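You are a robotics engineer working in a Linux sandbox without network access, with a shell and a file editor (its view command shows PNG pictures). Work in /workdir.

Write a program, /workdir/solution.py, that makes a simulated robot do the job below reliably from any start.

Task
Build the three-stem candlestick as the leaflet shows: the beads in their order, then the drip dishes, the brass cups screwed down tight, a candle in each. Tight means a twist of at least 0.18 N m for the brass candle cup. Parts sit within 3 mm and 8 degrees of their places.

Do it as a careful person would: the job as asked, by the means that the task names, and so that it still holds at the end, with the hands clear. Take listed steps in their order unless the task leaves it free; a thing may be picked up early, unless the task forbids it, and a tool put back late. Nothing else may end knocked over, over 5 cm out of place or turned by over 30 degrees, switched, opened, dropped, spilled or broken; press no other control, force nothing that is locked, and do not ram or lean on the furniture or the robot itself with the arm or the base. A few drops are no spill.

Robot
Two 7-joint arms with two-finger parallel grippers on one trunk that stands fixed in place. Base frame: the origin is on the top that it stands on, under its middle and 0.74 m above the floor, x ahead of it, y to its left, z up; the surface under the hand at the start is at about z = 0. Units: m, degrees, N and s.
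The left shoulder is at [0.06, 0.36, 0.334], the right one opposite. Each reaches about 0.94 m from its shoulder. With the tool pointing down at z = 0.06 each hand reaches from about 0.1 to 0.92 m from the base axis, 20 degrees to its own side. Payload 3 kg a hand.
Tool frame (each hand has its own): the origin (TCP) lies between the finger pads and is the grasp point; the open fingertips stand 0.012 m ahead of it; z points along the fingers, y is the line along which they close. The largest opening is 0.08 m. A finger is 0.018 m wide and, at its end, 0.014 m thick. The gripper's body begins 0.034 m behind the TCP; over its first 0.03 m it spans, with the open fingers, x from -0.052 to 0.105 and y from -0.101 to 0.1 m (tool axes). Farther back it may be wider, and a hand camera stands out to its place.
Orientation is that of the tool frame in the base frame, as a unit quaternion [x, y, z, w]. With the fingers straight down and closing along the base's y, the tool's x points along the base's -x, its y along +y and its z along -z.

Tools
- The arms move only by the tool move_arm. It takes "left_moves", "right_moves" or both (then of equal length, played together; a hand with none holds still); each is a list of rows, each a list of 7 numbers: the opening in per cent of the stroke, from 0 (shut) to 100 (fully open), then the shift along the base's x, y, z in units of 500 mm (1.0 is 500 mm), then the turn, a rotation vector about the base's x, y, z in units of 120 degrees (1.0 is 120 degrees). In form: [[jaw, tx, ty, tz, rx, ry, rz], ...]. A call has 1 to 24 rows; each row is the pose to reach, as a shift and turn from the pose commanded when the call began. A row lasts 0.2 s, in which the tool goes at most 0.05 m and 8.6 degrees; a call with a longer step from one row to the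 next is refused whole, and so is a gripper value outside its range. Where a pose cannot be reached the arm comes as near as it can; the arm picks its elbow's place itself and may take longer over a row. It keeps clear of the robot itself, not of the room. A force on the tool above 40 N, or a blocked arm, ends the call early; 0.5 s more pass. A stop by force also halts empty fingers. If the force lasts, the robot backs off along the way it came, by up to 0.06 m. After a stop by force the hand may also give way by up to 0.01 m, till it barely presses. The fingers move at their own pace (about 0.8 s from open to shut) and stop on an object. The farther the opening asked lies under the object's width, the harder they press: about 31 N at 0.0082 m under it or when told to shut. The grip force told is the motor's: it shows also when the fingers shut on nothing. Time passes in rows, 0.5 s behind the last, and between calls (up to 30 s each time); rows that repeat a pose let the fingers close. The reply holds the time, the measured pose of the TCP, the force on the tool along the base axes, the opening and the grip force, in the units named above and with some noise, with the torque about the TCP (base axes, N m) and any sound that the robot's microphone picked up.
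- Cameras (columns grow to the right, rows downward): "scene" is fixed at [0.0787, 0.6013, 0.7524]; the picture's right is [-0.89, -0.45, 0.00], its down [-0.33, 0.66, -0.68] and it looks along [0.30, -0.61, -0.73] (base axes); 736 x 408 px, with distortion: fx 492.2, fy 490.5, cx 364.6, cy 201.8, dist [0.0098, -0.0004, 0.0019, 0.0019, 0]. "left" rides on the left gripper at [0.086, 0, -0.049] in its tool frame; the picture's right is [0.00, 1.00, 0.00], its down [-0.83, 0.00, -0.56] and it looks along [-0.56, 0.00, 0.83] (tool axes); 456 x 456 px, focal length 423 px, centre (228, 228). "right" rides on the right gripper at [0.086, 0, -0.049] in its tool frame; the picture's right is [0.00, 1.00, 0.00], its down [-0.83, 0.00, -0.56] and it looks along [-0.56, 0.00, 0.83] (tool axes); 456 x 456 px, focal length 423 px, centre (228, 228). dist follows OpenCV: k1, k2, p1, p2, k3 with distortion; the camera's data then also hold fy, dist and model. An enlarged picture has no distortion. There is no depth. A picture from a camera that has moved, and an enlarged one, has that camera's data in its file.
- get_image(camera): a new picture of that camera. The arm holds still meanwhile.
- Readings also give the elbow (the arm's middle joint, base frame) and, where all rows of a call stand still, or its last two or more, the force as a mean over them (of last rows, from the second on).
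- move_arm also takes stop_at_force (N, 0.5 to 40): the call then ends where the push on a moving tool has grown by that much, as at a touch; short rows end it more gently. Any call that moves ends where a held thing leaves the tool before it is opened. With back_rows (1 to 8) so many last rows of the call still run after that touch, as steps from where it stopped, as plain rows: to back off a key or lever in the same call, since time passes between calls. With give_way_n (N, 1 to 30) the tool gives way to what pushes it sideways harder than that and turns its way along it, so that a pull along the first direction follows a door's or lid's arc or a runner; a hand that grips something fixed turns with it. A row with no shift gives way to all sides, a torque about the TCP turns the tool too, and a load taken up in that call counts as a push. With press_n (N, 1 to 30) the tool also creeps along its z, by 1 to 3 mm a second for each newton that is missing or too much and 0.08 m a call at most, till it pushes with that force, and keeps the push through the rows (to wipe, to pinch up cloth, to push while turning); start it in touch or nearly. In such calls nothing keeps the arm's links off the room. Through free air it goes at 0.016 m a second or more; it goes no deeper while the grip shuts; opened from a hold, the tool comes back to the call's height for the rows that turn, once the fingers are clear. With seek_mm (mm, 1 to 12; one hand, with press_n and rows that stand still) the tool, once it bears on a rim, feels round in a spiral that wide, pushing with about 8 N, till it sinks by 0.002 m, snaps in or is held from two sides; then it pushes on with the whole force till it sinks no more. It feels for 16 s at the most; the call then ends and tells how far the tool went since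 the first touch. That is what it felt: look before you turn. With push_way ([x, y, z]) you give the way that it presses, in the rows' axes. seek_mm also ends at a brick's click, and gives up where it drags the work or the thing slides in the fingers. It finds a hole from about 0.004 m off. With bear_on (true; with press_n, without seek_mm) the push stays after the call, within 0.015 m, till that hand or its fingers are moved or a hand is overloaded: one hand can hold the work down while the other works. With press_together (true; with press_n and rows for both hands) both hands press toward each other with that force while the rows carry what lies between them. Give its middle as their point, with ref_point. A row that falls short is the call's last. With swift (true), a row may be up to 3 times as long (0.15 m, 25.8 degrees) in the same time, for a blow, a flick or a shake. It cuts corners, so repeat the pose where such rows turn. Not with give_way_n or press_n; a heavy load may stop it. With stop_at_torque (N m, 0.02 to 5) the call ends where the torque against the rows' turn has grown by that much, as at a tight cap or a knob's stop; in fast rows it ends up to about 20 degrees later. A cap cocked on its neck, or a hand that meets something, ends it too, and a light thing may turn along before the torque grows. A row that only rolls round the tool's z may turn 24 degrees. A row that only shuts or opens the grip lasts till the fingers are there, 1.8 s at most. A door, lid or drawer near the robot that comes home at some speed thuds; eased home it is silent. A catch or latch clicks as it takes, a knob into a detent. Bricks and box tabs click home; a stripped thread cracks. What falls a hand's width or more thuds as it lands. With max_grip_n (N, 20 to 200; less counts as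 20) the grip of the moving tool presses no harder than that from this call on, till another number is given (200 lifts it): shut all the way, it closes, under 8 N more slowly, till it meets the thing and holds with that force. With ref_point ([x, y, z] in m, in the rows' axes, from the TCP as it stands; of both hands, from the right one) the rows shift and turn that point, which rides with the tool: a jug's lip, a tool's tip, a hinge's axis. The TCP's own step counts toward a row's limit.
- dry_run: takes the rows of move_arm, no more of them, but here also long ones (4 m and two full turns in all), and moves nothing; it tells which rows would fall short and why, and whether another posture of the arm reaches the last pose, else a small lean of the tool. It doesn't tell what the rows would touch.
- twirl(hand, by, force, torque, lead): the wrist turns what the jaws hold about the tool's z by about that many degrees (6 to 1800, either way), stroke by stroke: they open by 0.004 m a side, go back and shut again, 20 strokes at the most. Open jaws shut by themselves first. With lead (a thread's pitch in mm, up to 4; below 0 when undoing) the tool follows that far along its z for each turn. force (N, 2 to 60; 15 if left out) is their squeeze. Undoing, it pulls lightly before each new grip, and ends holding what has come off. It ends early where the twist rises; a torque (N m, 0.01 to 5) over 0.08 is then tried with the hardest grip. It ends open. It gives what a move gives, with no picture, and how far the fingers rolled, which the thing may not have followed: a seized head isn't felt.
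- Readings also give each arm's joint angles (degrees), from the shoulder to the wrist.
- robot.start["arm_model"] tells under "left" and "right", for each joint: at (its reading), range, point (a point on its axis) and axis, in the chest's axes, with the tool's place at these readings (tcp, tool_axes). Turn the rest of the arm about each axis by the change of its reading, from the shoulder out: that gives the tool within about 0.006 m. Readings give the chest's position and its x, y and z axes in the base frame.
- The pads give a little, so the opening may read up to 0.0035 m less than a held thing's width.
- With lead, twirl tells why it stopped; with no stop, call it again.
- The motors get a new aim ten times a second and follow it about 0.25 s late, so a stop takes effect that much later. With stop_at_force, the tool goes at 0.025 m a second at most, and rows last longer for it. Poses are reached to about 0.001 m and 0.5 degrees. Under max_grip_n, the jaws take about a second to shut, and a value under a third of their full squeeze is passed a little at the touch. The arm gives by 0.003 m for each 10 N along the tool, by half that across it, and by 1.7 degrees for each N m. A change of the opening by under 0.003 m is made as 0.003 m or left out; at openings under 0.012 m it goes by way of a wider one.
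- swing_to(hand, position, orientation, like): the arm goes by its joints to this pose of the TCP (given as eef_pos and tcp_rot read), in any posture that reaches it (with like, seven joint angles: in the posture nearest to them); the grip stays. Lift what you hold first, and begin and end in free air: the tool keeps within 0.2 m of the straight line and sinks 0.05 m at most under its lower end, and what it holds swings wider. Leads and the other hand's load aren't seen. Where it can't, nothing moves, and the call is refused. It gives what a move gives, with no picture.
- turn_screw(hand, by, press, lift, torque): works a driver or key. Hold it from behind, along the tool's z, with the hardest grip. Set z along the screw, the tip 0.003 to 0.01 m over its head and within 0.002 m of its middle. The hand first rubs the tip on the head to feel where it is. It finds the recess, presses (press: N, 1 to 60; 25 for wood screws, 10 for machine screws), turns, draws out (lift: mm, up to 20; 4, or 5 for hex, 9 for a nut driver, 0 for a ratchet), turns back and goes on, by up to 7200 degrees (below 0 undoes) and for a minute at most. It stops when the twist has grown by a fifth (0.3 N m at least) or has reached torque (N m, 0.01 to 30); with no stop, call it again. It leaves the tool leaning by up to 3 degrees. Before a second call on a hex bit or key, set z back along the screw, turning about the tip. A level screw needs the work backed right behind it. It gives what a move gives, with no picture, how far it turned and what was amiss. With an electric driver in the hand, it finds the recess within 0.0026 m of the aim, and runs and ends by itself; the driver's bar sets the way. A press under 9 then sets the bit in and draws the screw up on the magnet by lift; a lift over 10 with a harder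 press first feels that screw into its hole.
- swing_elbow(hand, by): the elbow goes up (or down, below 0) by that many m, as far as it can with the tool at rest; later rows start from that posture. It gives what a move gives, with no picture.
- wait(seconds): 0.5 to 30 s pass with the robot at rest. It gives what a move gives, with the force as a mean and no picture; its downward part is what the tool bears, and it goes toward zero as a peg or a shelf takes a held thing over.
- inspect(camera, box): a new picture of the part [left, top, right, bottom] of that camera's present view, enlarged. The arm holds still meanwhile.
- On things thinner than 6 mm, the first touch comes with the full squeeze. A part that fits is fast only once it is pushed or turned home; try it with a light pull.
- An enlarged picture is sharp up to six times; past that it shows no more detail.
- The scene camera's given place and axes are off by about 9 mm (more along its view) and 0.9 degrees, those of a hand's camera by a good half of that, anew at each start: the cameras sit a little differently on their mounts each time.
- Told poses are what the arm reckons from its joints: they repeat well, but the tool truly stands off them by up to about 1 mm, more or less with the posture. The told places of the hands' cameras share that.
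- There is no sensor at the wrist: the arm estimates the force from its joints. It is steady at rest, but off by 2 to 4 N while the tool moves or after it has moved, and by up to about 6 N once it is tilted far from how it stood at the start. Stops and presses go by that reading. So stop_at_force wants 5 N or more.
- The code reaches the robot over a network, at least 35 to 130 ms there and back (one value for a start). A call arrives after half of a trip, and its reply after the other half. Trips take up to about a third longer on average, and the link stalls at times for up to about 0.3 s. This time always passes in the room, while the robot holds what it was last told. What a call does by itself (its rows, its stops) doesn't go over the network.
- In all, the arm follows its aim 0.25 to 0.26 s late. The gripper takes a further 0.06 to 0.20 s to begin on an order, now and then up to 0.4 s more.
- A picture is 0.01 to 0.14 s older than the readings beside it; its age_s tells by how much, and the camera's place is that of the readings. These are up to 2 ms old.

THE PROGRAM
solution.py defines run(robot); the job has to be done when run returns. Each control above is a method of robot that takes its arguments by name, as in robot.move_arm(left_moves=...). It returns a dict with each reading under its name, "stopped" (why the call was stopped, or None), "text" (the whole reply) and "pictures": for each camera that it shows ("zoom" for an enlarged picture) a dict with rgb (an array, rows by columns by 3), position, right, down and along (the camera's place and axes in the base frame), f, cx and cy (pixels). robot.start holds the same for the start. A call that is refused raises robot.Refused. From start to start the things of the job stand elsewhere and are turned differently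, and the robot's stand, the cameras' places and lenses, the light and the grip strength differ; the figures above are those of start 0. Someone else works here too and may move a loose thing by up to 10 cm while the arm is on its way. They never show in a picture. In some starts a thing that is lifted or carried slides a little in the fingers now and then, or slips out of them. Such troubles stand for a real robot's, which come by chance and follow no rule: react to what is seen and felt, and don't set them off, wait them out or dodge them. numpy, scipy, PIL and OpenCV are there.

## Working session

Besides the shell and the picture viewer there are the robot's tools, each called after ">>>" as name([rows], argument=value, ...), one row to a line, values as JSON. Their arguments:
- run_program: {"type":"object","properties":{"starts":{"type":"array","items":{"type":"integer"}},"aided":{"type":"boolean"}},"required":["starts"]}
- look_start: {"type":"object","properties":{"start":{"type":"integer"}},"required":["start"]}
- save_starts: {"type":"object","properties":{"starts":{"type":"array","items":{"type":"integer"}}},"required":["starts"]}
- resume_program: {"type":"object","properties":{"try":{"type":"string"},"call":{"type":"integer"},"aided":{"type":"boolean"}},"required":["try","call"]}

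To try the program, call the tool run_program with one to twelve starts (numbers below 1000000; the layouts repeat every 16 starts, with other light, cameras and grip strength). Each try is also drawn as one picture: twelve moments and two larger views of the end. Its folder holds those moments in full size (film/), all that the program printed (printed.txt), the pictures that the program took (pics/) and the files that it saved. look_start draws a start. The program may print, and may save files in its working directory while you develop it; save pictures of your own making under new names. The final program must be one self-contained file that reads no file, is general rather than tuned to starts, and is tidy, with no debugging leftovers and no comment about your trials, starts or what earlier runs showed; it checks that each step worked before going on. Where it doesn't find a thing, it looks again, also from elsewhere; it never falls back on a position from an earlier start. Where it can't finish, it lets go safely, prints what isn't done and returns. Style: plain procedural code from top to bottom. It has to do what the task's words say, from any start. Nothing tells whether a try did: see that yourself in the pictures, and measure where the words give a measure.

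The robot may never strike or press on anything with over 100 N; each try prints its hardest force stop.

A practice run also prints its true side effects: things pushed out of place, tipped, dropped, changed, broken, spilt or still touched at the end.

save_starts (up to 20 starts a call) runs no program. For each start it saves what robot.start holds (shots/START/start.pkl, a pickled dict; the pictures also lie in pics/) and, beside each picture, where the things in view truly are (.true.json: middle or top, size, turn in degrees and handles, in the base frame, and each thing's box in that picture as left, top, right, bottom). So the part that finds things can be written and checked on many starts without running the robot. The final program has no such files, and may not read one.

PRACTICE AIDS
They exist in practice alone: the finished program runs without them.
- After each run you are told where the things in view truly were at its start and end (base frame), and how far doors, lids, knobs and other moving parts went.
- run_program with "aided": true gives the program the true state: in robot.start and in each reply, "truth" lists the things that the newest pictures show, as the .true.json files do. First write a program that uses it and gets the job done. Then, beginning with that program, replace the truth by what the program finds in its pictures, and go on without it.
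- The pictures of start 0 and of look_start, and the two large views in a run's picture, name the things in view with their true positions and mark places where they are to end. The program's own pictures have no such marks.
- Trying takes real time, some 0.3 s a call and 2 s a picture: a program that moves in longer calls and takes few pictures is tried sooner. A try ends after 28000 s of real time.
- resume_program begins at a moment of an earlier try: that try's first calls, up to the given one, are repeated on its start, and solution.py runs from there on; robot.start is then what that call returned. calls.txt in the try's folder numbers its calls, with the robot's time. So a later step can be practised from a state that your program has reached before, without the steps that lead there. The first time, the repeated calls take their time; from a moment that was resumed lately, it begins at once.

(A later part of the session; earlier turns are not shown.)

```bash
cd /workdir && cat src/d_*.py src/e_*.py
```

```text
# ---------------------------------------------------------------- collisions

def box(T, half, rounding=0.0):
    return {"pose": T, "half": np.array(half, float) - rounding, "rounding": rounding}


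def cylinder(centre, axis, radius, half_length, rounding=0.0):
    return box(pose(centre, upright_to(axis)), (radius, half_length), rounding)


def capsule(a, b, radius):
    a, b = np.asarray(a, float), np.asarray(b, float)
    return cylinder((a + b) / 2, b - a, radius, np.linalg.norm(b - a) / 2 + radius, radius)


def distance_to(shape, points):
    local = np.abs((points - shape["pose"][:3, 3]) @ shape["pose"][:3, :3])
    if len(shape["half"]) == 2:
        local = np.stack([np.hypot(local[..., 0], local[..., 1]), local[..., 2]], -1)
    over = local - shape["half"]
    outside = np.sqrt(np.sum(np.maximum(over, 0) ** 2, -1))
    return outside + np.minimum(over.max(-1), 0) - shape["rounding"]


def clearance(balls, shapes):
    """The least gap, up to FAR_ENOUGH, between each set of balls (x, y, z, radius) and the shapes."""
    centres = balls[..., :3].mean(1)
    spread = (np.linalg.norm(balls[..., :3] - centres[:, None], axis=-1) + balls[..., 3]).max(1)
    gaps = np.full(len(balls), FAR_ENOUGH)
    for shape in shapes:
        near = np.flatnonzero(distance_to(shape, centres) - spread < gaps)
        if len(near):
            gap = distance_to(shape, balls[near, :, :3]) - balls[near, :, 3]
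            gaps[near] = np.minimum(gaps[near], gap.min(1))
    return gaps


def box_skin(low, high, step, margin):
    """Balls all over the faces of a box."""
    ticks = [np.linspace(a, b, int(np.ceil((b - a) / step)) + 1) for a, b in zip(low, high)]
    grid = np.stack(np.meshgrid(*ticks), -1).reshape(-1, 3)
    skin = grid[(np.isclose(grid, low) | np.isclose(grid, high)).any(1)]
    return np.column_stack([skin, np.full(len(skin), margin)])


def gripper_balls(opening):
    """The fingers and the gripper's body, in the tool frame, as separate sets of balls."""
    finger = box_skin((-0.009, 0, -0.034), (0.009, 0.014, 0.012), 0.008, 0.001)
    finger[:, 1] += opening / 2 + np.clip(-finger[:, 2] - 0.004, 0, 0.03) * 0.45 * (finger[:, 1] > 0)
    camera = box_skin((-0.014, -0.015, -0.028), (0.014, 0.015, 0.002), 0.015, 0.004)
    camera[:, :3] = apply(CAMERA_MOUNT @ pose(rotation=turn(UP, 90)), camera[:, :3]) + (0.0, 0, -0.004)
    return [np.vstack([finger, finger * (1, -1, 1, 1)]),
            box_skin((-0.018, -0.1, -0.06), (0.018, 0.1, -0.035), 0.013, 0.005),
            np.vstack([camera, box_skin((-0.052, -0.018, -0.082), (-0.03, 0.018, -0.044), 0.013, 0.004),
                       [(x, 0, -0.1 + 0.33 * (x - 0.03), 0.012) for x in (0.04, 0.055, 0.07)]]),
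            np.array([(0, y, z, 0.032) for y in np.linspace(-0.08, 0.08, 7) for z in (-0.08, -0.115)]
                     + [(0, 0, z, 0.055) for z in (-0.145, -0.18, -0.215, -0.25)])]


def part_balls(name, grip):
    """A held part in the tool frame; grip is its pose there."""
    ring = np.radians(np.arange(0, 360, 30))
    skin = np.array([(r * np.cos(a), r * np.sin(a), z) for r, z in KINDS[name]["outline"] for a in ring])
    return np.column_stack([apply(grip, skin), np.zeros(len(skin))])


def tool_clearance(poses, ball_sets, shapes):
    gaps = np.full(len(poses), FAR_ENOUGH)
    for balls in ball_sets:
        free = np.flatnonzero(gaps > -0.002)
        radii = np.broadcast_to(balls[:, 3:], (len(free), len(balls), 1))
        placed = np.concatenate([apply(poses[free], balls[:, :3]), radii], 2)
        gaps[free] = np.minimum(gaps[free], clearance(placed, shapes))
    return gaps


def link_balls(hand, postures):
    """The arm from above the shoulder to the wrist."""
    _, point, axis = forward(hand, postures)
    along = unit(np.sum((point[:, 4] - point[:, 3]) * axis[:, 4], 1, keepdims=True) * axis[:, 4])
    balls = [(point[:, 1] + t * (point[:, 2] - point[:, 1]), 0.07) for t in (0.7, 0.9)]
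    balls += [(point[:, 3] + side * axis[:, 3], 0.07) for side in (-0.05, 0.05)]
    balls += [(point[:, 4] - back * along, 0.07) for back in (0.32, 0.25)]
    balls += [(point[:, 4] - back * along + side * axis[:, 5], radius)
              for back in (0.17, 0.09, 0.0) for side, radius in ((0.0, 0.062), (0.07, 0.06))]
    return np.stack([np.column_stack([c, np.full(len(c), r)]) for c, r in balls], 1)


def robot_shapes(hand, other_parked=False):
    """What the hand has to keep clear of on the robot itself: trunk, both pedestals, the other arm."""
    shapes = [capsule((0, 0, 0), (0, 0, 0.9), 0.04), box(pose((0, 0, 0.0)), (0.085, 0.045, 0.05)),
              box(pose((0, 0, 0.95)), (0.13, 0.15, 0.15))]
    for side in HANDS:
        shoulder = world["arms"][side]["point"][0]
        foot = shoulder * (1, 1, 0)
        shapes += [capsule(foot, shoulder, 0.075), capsule(foot + (-0.09, 0, 0.04), foot + (-0.02, 0, 0.04), 0.08),
                   box(pose(foot + (-0.07, 0, 0)), (0.085, 0.096, 0.025), 0.015)]
    T, point, axis = (v[0] for v in forward(OTHER[hand], np.radians(PARKED) if other_parked else posture(OTHER[hand])))
    shapes += [capsule(point[1] - 0.06 * axis[1], point[1] + 0.06 * axis[1], 0.08),
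               capsule(point[1], point[2], 0.085), capsule(point[3], point[4], 0.11),
               capsule(point[4], T[:3, 3] - 0.07 * T[:3, 2], 0.13)]
    return shapes


def hand_clearance(poses, ball_sets, shapes):
    """As tool_clearance, but also minding the zones about the pedestals from which the robot bars its grippers."""
    shoulders = [arm["point"][0] for arm in world["arms"].values()]
    zones = [capsule(shoulder * (1, 1, 0), shoulder, 0.097) for shoulder in shoulders]
    return np.minimum(tool_clearance(poses, ball_sets, shapes), tool_clearance(poses, ball_sets[:3], zones))


def part_shape(part):
    shape = KINDS[part["kind"]]
    return cylinder(part["centre"], part["axis"], shape["radius"], shape["height"] / 2, shape["rounding"])


def things(without_part=None, without_stem=None):
    """What stands and lies about on the table and the board."""
    parts = [part_shape(part) for part in world["parts"] if part is not without_part]
    return world["room"] + world["rack"] + stand_shapes(without_stem) + parts


def obstacles(hand, without_part=None):
    return robot_shapes(hand) + world["floors"] + things(without_part)


def postures_for(hand, stages, shapes):
    """For each series of poses, the easiest posture to begin it in, and its strain (infinite where none is clear)."""
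    guesses = first_guesses(hand, stages[0])
    first = np.hstack([inverse(hand, np.repeat(stages[0], guesses.shape[1], 0), guesses.reshape(-1, 7), relax)[0]
                       .reshape(guesses.shape) for relax in (26, 2)])
    series, count = first.shape[:2]
    first, cost = first.reshape(-1, 7), np.zeros(series * count)
    for poses in stages:
        alive = np.flatnonzero(np.isfinite(cost))
        if len(alive):
            q, reached = inverse(hand, poses[alive // count], first[alive])
            gaps = clearance(link_balls(hand, q), shapes)
            here = np.where(reached & (gaps > -0.008), strain(hand, q)[0] + 30 * (FAR_ENOUGH - gaps), np.inf)
            cost[alive] = np.maximum(cost[alive], here)
    best = cost.reshape(-1, count).argmin(1) + count * np.arange(series)
    return first[best], cost[best]



# ----------------------------------------------------------------- the stand

def stack_top(names):
    """The height at which the next part rests on a stack of these."""
    return STAND_HALF[2] + sum(KINDS[name]["height"] - SUNK.get(name, 0) for name in names)


def on_stem(stem, height):
    return apply(world["stand"], TIPS * (1, 1, 0))[stem] + height * UP


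def seat(name, stem):
    """Where the middle of that part comes to be when it is the next on the stem."""
    return on_stem(stem, stack_top(world["stacks"][stem]) + KINDS[name]["height"] / 2)


def crown(stem):
    """The topmost thing of a stem: its kind, its height, and from where up it shows."""
    stack = world["stacks"][stem]
    if stack and stack[-1] in ("cup", "candle"):
        return stack[-1], stack_top(stack[:-1]) + KINDS[stack[-1]]["height"] / 2, None
    return "tip", TIPS[stem, 2], stack_top(stack) - TIPS[stem, 2] + 0.002


def stand_base():
    return box(world["stand"], STAND_HALF)


def stand_shapes(without_stem=None):
    if world["stand"] is None:
        return []
    shapes = [stand_base()]
    for stem, stack in enumerate(world["stacks"]):
        if stem != without_stem:
            shapes.append(capsule(on_stem(stem, 0), on_stem(stem, TIPS[stem, 2] - 0.004), 0.006))
        for level, name in enumerate(stack):
            centre = on_stem(stem, stack_top(stack[:level]) + KINDS[name]["height"] / 2)
            shapes.append(part_shape({"kind": name, "centre": centre, "axis": UP}))
    return shapes

# -------------------------------------------------------------------- motion

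def call(control, **arguments):
    """Use a control of the robot and keep its readings."""
    reply = getattr(world["robot"], control)(**arguments)
    if "t" in reply:
        world["readings"] = reply
    return reply


def tool_pose(hand):
    readings = world["readings"]
    return pose(readings[hand + "_eef_pos"], Rotation.from_quat(readings[hand + "_tcp_rot"]).as_matrix())


def posture(hand):
    return np.radians(world["readings"][hand + "_joint angles"])


def grip_width(hand):
    return world["readings"][hand + "_grip_width"]


def rows_through(hand, poses):
    now = tool_pose(hand)
    jaw = 100 * world["opening"][hand] / FULL_OPENING
    twists = Rotation.from_matrix(poses[:, :3, :3] @ now[:3, :3].T).as_rotvec(degrees=True)
    rows = np.column_stack([np.full(len(poses), jaw), (poses[:, :3, 3] - now[:3, 3]) / 0.5, twists / 120])
    return {hand + "_moves": rows.tolist()}


def move(hand, poses, **options):
    """Take the tool through the poses, one a row; tell why the move stopped, if it did."""
    return call("move_arm", **rows_through(hand, poses), **options)["stopped"]


def line(start, end, step):
    shift = end[:3, 3] - start[:3, 3]
    twist = Rotation.from_matrix(end[:3, :3] @ start[:3, :3].T).as_rotvec()
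    count = int(np.clip(np.ceil(max(np.linalg.norm(shift) / step, np.linalg.norm(twist) / 0.1)), 1, 24))
    return np.array([pose(start[:3, 3] + t * shift, Rotation.from_rotvec(t * twist).as_matrix() @ start[:3, :3])
                     for t in np.arange(1, count + 1) / count])


def slide(hand, T, step=0.02, **options):
    return move(hand, line(tool_pose(hand), T, step), **options)


def set_jaws(hand, opening, **options):
    world["opening"][hand] = float(np.clip(opening, 0, FULL_OPENING))
    slide(hand, tool_pose(hand), **options)


def carried_balls(hand):
    held = world["held"]
    load = [part_balls(held["part"]["kind"], held["grip"])] if held and held["hand"] == hand else []
    return gripper_balls(grip_width(hand)) + load


def path_gaps(hand, start, end, shapes):
    """Tool places, and gaps to the shapes, while the joints go straight from one posture to the other."""
    t = np.linspace(0, 1, 4 + int(np.abs(end - start).sum() / 0.06))
    path = start + t[:, None] * (end - start)
    T = forward(hand, path)[0]
    gaps = np.minimum(hand_clearance(T, carried_balls(hand), shapes), clearance(link_balls(hand, path), shapes))
    return T[:, :3, 3], gaps


def leg_is_clear(leg, route_ends, room):
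    """A way may be as narrow as the ends of the whole route are, but has to widen away from them."""
    places, gaps = leg
    needed = np.min([gap[0] + 0.1 * np.linalg.norm(places - place[0], axis=1) for place, gap in route_ends], 0)
    return (gaps >= np.minimum(needed - 0.002, room)).all()


def waypoints(hand, start, goal):
    """Postures to travel by: above, behind and beyond both ends and the middle, and drawn in toward the shoulder."""
    ends = np.array([start, (start + goal) / 2, goal])
    poses = forward(hand, ends)[0]
    outward = unit((poses[:, :3, 3] - world["arms"][hand]["point"][0]) * (1, 1, 0))
    offsets = [raised(poses, rise) for rise in (0.03, 0.07, 0.13, 0.22)] + [backed(poses, 0.08)]
    offsets += [shifted(poses, by * (way + UP)) for way in (outward, (1.5, 0, 0)) for by in (0.04, 0.1)]
    clear_of_ends, reached = inverse(hand, np.concatenate(offsets), np.tile(ends, (len(offsets), 1)))
    drawn_in = [(q[0] + q[2], lift, 0, elbow, 0, np.radians(180) - lift - elbow, q[6])
                for q in ends for lift, elbow in np.radians([(-35, 135), (-25, 155), (-5, 140)])]
    return np.vstack([start, goal, clear_of_ends[reached], drawn_in])


def find_route(hand, goal, shapes, room):
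    """The quickest chain of postures that leads to the goal with that much room, or None."""
    nodes = waypoints(hand, posture(hand), goal)
    places = forward(hand, nodes)[0][:, :3, 3]
    seconds = 0.8 + np.degrees(np.abs(nodes[:, None] - nodes)).max(2) / 42 + 4 * np.linalg.norm(places[:, None] - places, axis=2)
    ends = [path_gaps(hand, q, q, shapes) for q in nodes[:2]]
    settled = {i for i, q in enumerate(nodes) if i > 1 and not leg_is_clear(path_gaps(hand, q, q, shapes), ends, room)}
    queue = [(0, 0, [0])]
    while queue:
        _, spent, chain = heapq.heappop(queue)
        last = chain[-1]
        if last in settled or (last and not leg_is_clear(path_gaps(hand, *nodes[chain[-2:]], shapes), ends, room)):
            continue
        if last == 1:
            return list(nodes[chain[1:]])
        settled.add(last)
        for other in set(range(len(nodes))) - settled:
            cost = spent + seconds[last, other]
            heapq.heappush(queue, (cost + (other != 1) * seconds[other, 1], cost, chain + [other]))
    return None


def swing(hand, q):
    T = forward(hand, q)[0][0]
    return call("swing_to", hand=hand, position=T[:3, 3].tolist(), like=np.degrees(q).tolist(),
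                orientation=Rotation.from_matrix(T[:3, :3]).as_quat().tolist())["stopped"]


def follow(hand, q):
    """Lead the tool, row by row, the way it would go if the joints went straight to the posture."""
    start = posture(hand)
    path = forward(hand, start + np.linspace(0, 1, 200)[:, None] * (q - start))[0]
    shifts = np.linalg.norm(np.diff(path[:, :3, 3], axis=0), axis=1)
    twists = Rotation.from_matrix(path[1:, :3, :3] @ np.swapaxes(path[:-1, :3, :3], 1, 2)).magnitude()
    progress = np.cumsum(np.maximum(shifts / 0.035, np.degrees(twists) / 6))
    marks = np.linspace(0, progress[-1], int(progress[-1]) + 2)[1:]
    path = path[1 + np.minimum(np.searchsorted(progress, marks), len(progress) - 1)]
    for first in range(0, len(path), 24):
        stopped = move(hand, path[first:first + 24])
        if stopped:
            return stopped
    elbow_now, elbow_wanted = forward(hand, [posture(hand), q])[1][:, 3, 2]
    if elbow_wanted - elbow_now > 0.03:
        call("swing_elbow", hand=hand, by=elbow_wanted - elbow_now)
    return None


def go_leg(hand, q):
    """Swing where the joints' way is roomy and plain; close to the robot itself, or leaning back, use rows."""
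    places, gaps = path_gaps(hand, posture(hand), q, robot_shapes(hand))
    astray = np.linalg.norm(np.cross(places - places[0], unit(places[-1] - places[0])), axis=1).max()
    sinks = places[[0, -1], 2].min() - places[:, 2].min()
    if gaps.min() >= FAR_ENOUGH and astray < 0.16 and sinks < 0.04 and places[:, 2].max() < 0.55:
        try:
            return swing(hand, q)
        except world["robot"].Refused:
            pass
    return follow(hand, q)


def travel(hand, goal):
    """Bring the arm to a posture through free air; tell whether it got there."""
    held = world["held"]
    shapes = obstacles(hand, held and held["part"])
    route = find_route(hand, goal, shapes, SWING_ROOM) or find_route(hand, goal, shapes, SWING_ROOM / 2.5)
    for q in route or []:
        stopped = go_leg(hand, q)
        if stopped:
            raise Setback(f"the {hand} arm was stopped on its way: {stopped}")
    return route is not None


def take_turn(hand):
    """Lean the other arm back, out of this one's way, and bring this one forward."""
    for side, wanted in ((OTHER[hand], PARKED), (hand, READY)):
        if (tool_pose(side)[2, 3] > 0.55) != (wanted is PARKED):
            for stage in (READY, wanted):
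                q = np.radians(stage)
                q[6] = np.clip(posture(side)[6], -2, 0.5)
                if np.abs(q - posture(side)).max() > 0.1 and not travel(side, q):
                    raise Setback(f"the {side} arm found no way")
    world["working hand"] = hand
```

```bash
cd /workdir && cat src/f_*.py src/g_*.py src/h_*.py
```

```text
# ------------------------------------------------------------------ pictures

def picture(hand, region=None):
    """A picture of the hand's camera, or a region of it enlarged."""
    reply = call("inspect", camera=hand, box=region) if region else call("get_image", camera=hand)
    data = reply["pictures"]["zoom" if region else hand]
    axes = Rotation.from_matrix(np.column_stack([data["right"], data["down"], data["along"]])).as_matrix()
    tool = tool_pose(hand)
    return {"hand": hand, "rgb": data["rgb"], "told": pose((tool @ CAMERA_MOUNT)[:3, 3], axes), "f": data["f"],
            "middle": np.array([data["cx"], data["cy"]]) - 0.5, "tool": tool, "opening": grip_width(hand)}


def steady_picture(hand):
    call("wait", seconds=0.5)
    return picture(hand)


def camera_pose(view):
    return view["told"] @ world["mount error"][view["hand"]]


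def project(view, points):
    T = camera_pose(view)
    local = (points - T[:3, 3]) @ T[:3, :3]
    return view["middle"] + view["f"] * local[..., :2] / np.maximum(local[..., 2:], 1e-3)


def rays(view, pixels):
    flat = (np.asarray(pixels, float) - view["middle"]) / view["f"]
    return unit(np.concatenate([flat, np.ones_like(flat[..., :1])], -1) @ camera_pose(view)[:3, :3].T)


def at_height(view, pixels, height):
    """Where the pixels' rays meet a level plane."""
    eye, along = camera_pose(view)[:3, 3], rays(view, pixels)
    return eye + along * (height - eye[2]) / np.minimum(along[..., 2:], -1e-3)


def in_sight(view, points):
    """Whether the points lie in the picture and are not behind the fingers."""
    pixels = project(view, points)
    seen = (pixels > 1).all(-1) & (pixels < np.array(view["rgb"].shape[1::-1]) - 2).all(-1)
    eye, local = ((p - view["tool"][:3, 3]) @ view["tool"][:3, :3] for p in (camera_pose(view)[:3, 3], points))
    for x in np.linspace(-0.009, 0.009, 5):
        meets = eye + (local - eye) * (x - eye[0]) / np.minimum(local[..., :1] - eye[0], -1e-3)
        beside = np.abs(meets[..., 1]) - view["opening"] / 2
        seen &= (local[..., 0] > x - 0.004) | (meets[..., 2] > 0.0135) | (beside < -0.001) | (beside > 0.024)
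    return seen


def region_about(view, point, reach):
    """The square of the picture that holds what lies within reach of a point; None if the point is out of view."""
    size, middle = view["rgb"].shape[0], project(view, point)
    if not in_sight(view, point):
        return None
    half = int(np.clip(reach * view["f"] / np.linalg.norm(point - view["told"][:3, 3]), size / 12, size / 2 - 1))
    left, top = (int(v) for v in np.clip(middle - half, 0, size - 2 * half))
    return [left, top, left + 2 * half, top + 2 * half]


def close_up(view, point, reach):
    region = region_about(view, point, reach)
    return region and picture(view["hand"], region)


def crop(view, point, reach):
    region = region_about(view, point, reach)
    return region and {**view, "rgb": view["rgb"][region[1]:region[3], region[0]:region[2]], "middle": view["middle"] - region[:2]}


def look_at(hand, target, distance, wish):
    """A picture of the target from where `wish`, a cost of the viewing direction, is low; None if there is no way."""
    turns = np.array([tool_rotation(yaw, lean) for yaw in range(0, 360, 20) for lean in (-15, 0, 18, 34, 52)])
    directions = turns @ CAMERA_MOUNT[:3, 2]
    poses = np.array([pose(target - distance * d - R @ CAMERA_MOUNT[:3, 3], R) for R, d in zip(turns, directions)])
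    shapes = obstacles(hand)
    sight = target - np.linspace(0.05, distance, 16)[:, None] * directions[:, None]
    blocked = clearance(np.concatenate([sight, np.full((len(sight), 16, 1), 0.012)], 2), shapes) < 0
    free = np.flatnonzero(hand_clearance(poses, carried_balls(hand), shapes) > 0.012)
    if len(free) == 0:
        return None
    q, cost = postures_for(hand, [poses[free]], shapes)
    cost += (wish(directions) + 2 * blocked)[free] + 0.15 * np.abs(q - posture(hand)).max(1)
    for i in np.argsort(cost)[:4]:
        if np.isfinite(cost[i]) and travel(hand, q[i]):
            return steady_picture(hand)
    return None


def from_above(directions):
    return angle_between(directions, -UP) / 12


def unlike(views):
    """The wish for a slanting view from another side than those so far."""
    def wish(directions):
        cost = np.abs(angle_between(directions, -UP) - 34) / 25
        for view in views:
            cost += np.clip(58 - angle_between(directions, view["told"][:3, 2]), 0, None) ** 2 / 900
        return cost
    return wish


# ------------------------------------------------------------ fitting shapes

RIM = 48  # points on an outline


def tints(rgb, blur):
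    """Brightness, redness and blueness of each pixel, as logarithms."""
    light = np.log(cv2.GaussianBlur(rgb.astype(np.float32), (0, 0), blur) + 8)
    return light - light[..., 1:2] * np.float32([1, 0, 1])


def likeness(tint, colour):
    """How far, from 0 to 1, each pixel is of that colour."""
    def distance(names):
        return np.min([np.hypot(tint[..., 0] - u, tint[..., 2] - v) for name in names for u, v in COLOURS[name]], 0)
    if colour == "white":
        bright = tint[..., 1] - np.percentile(tint[::4, ::4, 1], 97)
        return np.clip(1.15 + bright / 0.7, 0, 1) * np.clip(2.5 - np.hypot(tint[..., 0], tint[..., 2]) / 0.2, 0, 1)
    return np.clip(0.5 + (distance(set(COLOURS) - {colour}) - distance([colour])) / 0.2, 0, 1)


def across(axes):
    """Two directions square to each axis and to each other."""
    first = unit(np.cross(axes, (0.36, 0.8, 0.48)))
    return first, np.cross(axes, first)


def fan(axes, count):
    angles = np.linspace(0, 2 * np.pi, count, endpoint=False)[:, None]
    first, second = across(axes)
    return np.cos(angles) * first[:, None] + np.sin(angles) * second[:, None]


def outline_points(shape, centres, axes, eye):
    """Evenly spaced points on the outline that each posed shape has from the eye, and the outward normals."""
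    sight, axes = (centres - eye)[:, None], axes[:, None]
    sideways = fan(unit(sight[:, 0]), 36)
    normals = sideways
    for _ in range(2):
        along = np.sum(normals * axes, -1, keepdims=True)
        extent = np.sqrt(1 - np.minimum(along ** 2, 1)) * shape["outline"][:, 0] + along * shape["outline"][:, 1]
        corner, outward = shape["outline"][extent.argmax(-1)], unit(normals - along * axes)
        normals = unit(sideways - sight * extent.max(-1, keepdims=True) / np.sum(sight ** 2, -1, keepdims=True))
    corners = corner[..., :1] * outward + corner[..., 1:] * axes
    sides = np.roll(corners, -1, 1) - corners
    normals = np.cross(sides, sight + corners)
    lengths = np.linalg.norm(normals, axis=-1) + 1e-12
    ends = np.cumsum(lengths, 1)
    marks = ends[:, -1:] * (np.arange(RIM) + 0.5) / RIM
    side = (np.arange(len(ends))[:, None], (ends[:, None] < marks[..., None]).sum(-1))
    share = 1 - (ends[side] - marks) / lengths[side]
    return centres[:, None] + corners[side] + share[..., None] * sides[side], unit(normals[side])


def edge_points(shape, centres, axes, eye):
    """Points, normals and weights of all edges in sight: first the outline, then the circles."""
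    points, normals = ([v] for v in outline_points(shape, centres, axes, eye))
    weights = [np.ones(points[0].shape[:2])]
    spokes = fan(axes, 20)
    for radius, height, end, least in shape["circles"]:
        ring = centres[:, None] + height * axes[:, None] + radius * spokes
        points.append(ring)
        normals.append(unit(np.cross(np.cross(axes[:, None], spokes), ring - eye)))
        facing = end * np.sum(unit(eye - ring) * axes[:, None], -1)
        weights.append(np.clip((facing - least) / 0.15, 0, 1))
    return np.hstack(points), np.hstack(normals), np.hstack(weights)


def find_edges(view, layers, points, normals, reach):
    """How far along each normal, within reach, the picture has its edge, and how plain that edge is (0 to 1)."""
    pixels = project(view, points)
    steps = np.linspace(-1.2, 1.2, 13, dtype=np.float32)
    stride = (project(view, points + reach * normals) - pixels).astype(np.float32)
    probes = (pixels.astype(np.float32)[..., None, :] + steps[:, None] * stride[..., None, :]).reshape(len(points), -1, 2)
    seen = cv2.remap(layers, probes, None, cv2.INTER_LINEAR, borderMode=cv2.BORDER_REPLICATE).reshape(*points.shape[:2], 13, 4)
    change = seen[..., :-2, :] - seen[..., 2:, :]
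    contrast = np.sqrt(np.sum(change[..., :3] ** 2, -1))
    strength = contrast / (contrast + 0.07)
    strength[:, :RIM] *= 0.35 + 0.65 * np.clip(2 * change[:, :RIM, :, 3], -0.3, 1)
    liked = strength * (1 - 0.3 * steps[1:-1] ** 2)
    best = liked.argmax(-1)[..., None]
    near = contrast ** 2 * (np.abs(np.arange(11) - best) <= 1) + 1e-9
    offsets = reach * (near * steps[1:-1]).sum(-1) / near.sum(-1)
    return offsets, np.take_along_axis(strength, best, -1)[..., 0], in_sight(view, points)


def fit(name, views, centres, axes, give, reaches, shown_from=None):
    """Fit the shape to the pictures from each first guess; return the best centre and axis, and their score.

    `give` is how freely (x, y, z in m, axis in radians) a fit may leave its guess; `reaches` are in mm.
    Edges lower on the part than `shown_from` count as hidden.
    """
    shape = KINDS[name]
    shown_from = shape["shown from"] if shown_from is None else shown_from
    centres, axes = (np.array(v, float) for v in np.broadcast_arrays(np.atleast_2d(centres), np.atleast_2d(axes)))
    give = np.array([*give[:3], give[3], give[3], give[3]])
    stiffness, moved = (1.5 * MM / give) ** 2, np.zeros((len(centres), 6))
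    for reach in np.array(reaches) * MM:
        stacks = []
        for view in views:
            scale = view["f"] / np.linalg.norm(centres[0] - view["told"][:3, 3])
            tint = tints(view["rgb"], max(0.6, 0.13 * reach * scale))
            stacks.append(np.dstack([tint, likeness(tint, shape["colour"])]).astype(np.float32))
        for _ in range(3):
            normal_matrix, pull, support, counted = np.diag(stiffness), -stiffness * moved, 0, 0
            for view, layers in zip(views, stacks):
                points, normals, weights = edge_points(shape, centres, axes, camera_pose(view)[:3, 3])
                offsets, strength, seen = find_edges(view, layers, points, normals, reach)
                seen &= np.sum((points - centres[:, None]) * axes[:, None], -1) > shown_from
                agreement = strength / (1 + (offsets / max(0.4 * reach, 0.7 * MM)) ** 2) - 0.3
                support, counted = support + (weights * seen * agreement).sum(1), counted + seen[:, :RIM].sum(1)
                weights = weights * seen * strength ** 2 / (1 + (offsets / (0.5 * reach)) ** 2)
                slopes = np.concatenate([normals, np.cross(points - centres[:, None], normals)], -1)
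                normal_matrix = normal_matrix + np.swapaxes(slopes * weights[..., None], 1, 2) @ slopes
                pull = pull + np.sum(slopes * (weights * offsets)[..., None], 1)
            step = np.linalg.solve(normal_matrix + np.diag([0.1] * 3 + [3e-5] * 3), pull[..., None])[..., 0]
            centres, axes, moved = centres + step[:, :3], unit(axes + np.cross(step[:, 3:], axes)), moved + step
        scores = support / np.maximum(counted, 24) - 0.02 * np.sum((moved / give) ** 2, 1)
        keep = np.argsort(-scores)[:max(len(scores) // 3, 16)]
        centres, axes, moved, scores = centres[keep], axes[keep], moved[keep], scores[keep]
    return centres[0], axes[0], scores[0]


# ------------------------------------------- finding the stand and the room

def spots(view, colour, radius):
    """The pixels where a patch of that colour and about that radius stands out, the plainest first."""
    layer = likeness(tints(view["rgb"], 0.7), colour).astype(np.float32)
    size = radius * view["f"] / np.linalg.norm(at_height(view, view["middle"], 0.05) - view["told"][:3, 3])
    contrast = cv2.GaussianBlur(layer, (0, 0), 0.6 * size) - cv2.GaussianBlur(layer, (0, 0), 1.6 * size)
    peaks = (contrast > 0.12) & (contrast == cv2.dilate(contrast, np.ones((2 * int(size) + 1,) * 2)))
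    pixels = np.argwhere(peaks)[np.argsort(-contrast[peaks]), ::-1].astype(float)
    return pixels[in_sight(view, at_height(view, pixels, 0.05))]


def around(point, reach, step):
    ticks = np.arange(-reach, reach + step / 2, step)
    return point + np.array([(x, y, 0) for x in ticks for y in ticks])


def sight_crown(wide, stem, reach):
    """Where, within reach of its expected place, the stem's topmost thing is, and the close-up; None if it isn't."""
    name, height, shown_from = crown(stem)
    view = close_up(wide, on_stem(stem, height), reach + 0.008 + KINDS[name]["radius"] + KINDS[name]["height"] / 4)
    if view is None:
        return None
    guesses = around(on_stem(stem, height), reach, 0.004)
    centre, _, score = fit(name, [view], guesses, UP, (0.02, 0.02, 1e-5, 1e-4), (3, 1.5, 0.8), shown_from)
    note("crown", stem, name, centre - on_stem(stem, height), score)
    return (centre, view) if score > 0.3 else None


def stand_through(stems, first, last):
    """The stand's pose with these two stems at these two places."""
    along = (last - first) * np.sign(stems[1] - stems[0])
    rotation = turn(UP, np.degrees(np.arctan2(-along[0], along[1])))
    return pose(((first + last) / 2 - rotation @ TIPS[stems].mean(0)) * (1, 1, 0), rotation)


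def stand_guesses(view):
    """Poses of the stand for which the picture has a fitting spot at each stem, the likeliest first."""
    places = []
    for stem in range(3):
        name, height, _ = crown(stem)
        pixels = spots(view, KINDS[name]["colour"], KINDS[name]["radius"])[:60]
        places.append(at_height(view, pixels, height - 0.007 * (name == "tip")))
    span, centre = places[2] - places[0][:, None], (places[2] + places[0][:, None]) / 2
    misfit = np.abs(np.linalg.norm(span[..., :2], axis=-1) - np.ptp(TIPS[:, 1])) + (span[..., 1] <= 0)
    misfit += np.linalg.norm((centre[:, :, None] - places[1])[..., :2], axis=-1).min(-1, initial=1)
    pairs = np.argwhere(misfit < 0.025)[np.argsort(misfit[misfit < 0.025])]
    return [stand_through([0, 2], places[0][first], places[2][last]) for first, last in pairs[:5]]


def see_stand(wide, stems):
    """Take the stand's pose from this view; tell whether all of these stems were made out."""
    before = world["stand"]
    for guess in ([] if before is None else [before]) + stand_guesses(wide):
        world["stand"] = guess
        first = sight_crown(wide, stems[0], 0.012)
        last = first and sight_crown(wide, stems[1], 0.012)
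        if last:
            world["stand"] = stand_through(stems[:2], first[0], last[0])
            if all(sight_crown(wide, stem, 0.008) for stem in stems[2:]):
                return True
    world["stand"] = before
    return False


def locate_stand(hand, stem_in_doubt=None):
    """Look where the stand was or is likely to be, and from elsewhere if that doesn't show it."""
    middle = np.array([0.38, 0, 0.05]) if world["stand"] is None else on_stem(1, 0.1)
    for shift in ((0, 0), (0, -0.12), (0, 0.12), (-0.12, 0), (0.05, -0.22), (0.05, 0.22)):
        wide = look_at(hand, middle + (*shift, 0), 0.45, from_above)
        if wide and see_stand(wide, [stem for stem in (0, 2, 1) if stem != stem_in_doubt]):
            return
    raise Setback("the stand is not to be seen")


def adjust_camera(hand, sightings):
    """Fit how the camera sits on its hand, and where the stand is, to the tips as seen; return the misses."""
    stand = world["stand"]

    def misses(x):
        world["mount error"][hand] = pose(x[:3] * MM, Rotation.from_rotvec(x[3:6], degrees=True).as_matrix())
        world["stand"] = stand @ pose((*(x[6:8] * MM), 0), turn(UP, x[8]))
        tips = apply(world["stand"], TIPS)
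        off = [(project(view, tips[stem]) - pixel) * np.linalg.norm(tips[stem] - view["told"][:3, 3]) / view["f"]
               for view, stem, pixel in sightings]
        return np.concatenate([np.ravel(off) / (0.4 * MM), x / (4, 4, 4, 0.5, 0.5, 0.5, 50, 50, 20)])

    best = least_squares(misses, np.zeros(9), loss="soft_l1").x
    return np.linalg.norm(misses(best)[:-9].reshape(-1, 2), axis=1) * 0.4 * MM


def calibrate(hand):
    """Look at the stems' tips from several sides until the views agree."""
    views, sightings = [], []
    for distance in (0.3, 0.26, 0.3, 0.26, 0.34, 0.28, 0.32, 0.24):
        wide = look_at(hand, on_stem(1, 0.12), distance, unlike(views))
        if wide is None:
            continue
        views.append(wide)
        for stem in range(3):
            seen = sight_crown(wide, stem, 0.024 if len(views) < 4 else 0.012)
            if seen:
                sightings.append((seen[1], stem, project(seen[1], seen[0])))
        agreeing = np.sum(adjust_camera(hand, sightings) < 0.8 * MM) if sightings else 0
        if len(views) >= 5 and agreeing >= max(12, 0.8 * len(sightings)):
            return
    raise Setback(f"the {hand} camera could not make out the stems")


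def top_map(views, height):
    """The tints of a level plane, pieced together from the pictures, and the points that they lie at."""
    points = np.dstack(np.meshgrid(np.arange(0, 0.75, 0.002), np.arange(-0.65, 0.65, 0.002), [height], indexing="ij"))
    total, count = 0, 0
    for view in views:
        pixels = project(view, points).astype(np.float32)
        seen = in_sight(view, points)[..., None]
        total, count = total + seen * cv2.remap(tints(view["rgb"], 0.7), pixels, None, cv2.INTER_LINEAR), count + seen
    tint = total / np.maximum(count, 1)
    return np.where(count > 0, tint, np.median(tint[count[..., 0] > 0], 0)).astype(np.float32), points


def find_outline(layer, points, depth_inside):
    """The pose at which the layer is highest just within an outline and lowest just without."""
    cells = np.dstack(np.meshgrid(*[np.arange(-180, 181) * 0.002] * 2, [0], indexing="ij"))
    best, best_contrast = None, 0.08
    for yaw in range(-15, 16):
        depth = depth_inside(cells @ turn(UP, yaw)) / 0.005
        weights = depth * np.exp(-depth ** 2 / 2)
        weights /= np.where(depth > 0, weights[depth > 0].sum(), -weights[depth < 0].sum())
        contrast = cv2.filter2D(layer, -1, weights.astype(np.float32))
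        if contrast.max() > best_contrast:
            best_contrast = contrast.max()
            best = pose(points[np.unravel_index(contrast.argmax(), contrast.shape)] * (1, 1, 0), turn(UP, yaw))
    note("outline", best_contrast)
    if best is None:
        raise Setback("the board or the leaflet is not to be seen")
    return best


def room_about(board, leaflet, leaflet_half_width):
    """The leaning leaflet, and the bounds that keep the arms off the walls and what hangs on them."""
    return [box(leaflet @ pose(rotation=turn((0, 1, 0), 30)) @ pose((0.05, 0, 0.155)), (0.05, leaflet_half_width, 0.16)),
            box(board @ pose((0.88, 0, 0)), (0.5, 3, 3)), box(board @ pose((0.77, 0, 1.25)), (0.5, 3, 0.5)),
            box(board @ pose((0, -1.19, 0)), (3, 0.5, 3))]


def measure_room(views):
    """Find the dark board and, behind it, the foot of the white leaflet."""
    tint, points = top_map(views, BOARD_HALF[2])
    board = find_outline(-tint[..., 1], points, lambda p: (BOARD_HALF[:2] - np.abs(p[..., :2])).min(-1))
    tint, points = top_map(views, 0.003)
    paper = np.clip(tint[..., 2] - tint[..., 0], -0.7, 0)
    behind = points[:, 0, 0] > board[0, 3] + 0.05
    leaflet = find_outline(paper[behind], points[behind], lambda p: np.where(
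        p[..., 0] < 0.03, np.minimum(p[..., 0], LEAFLET_HALF_WIDTH - np.abs(p[..., 1])), 1))
    world["floors"][1:] = [box(board, BOARD_HALF)]
    world["room"] = room_about(board, leaflet, LEAFLET_HALF_WIDTH + 0.004)
```

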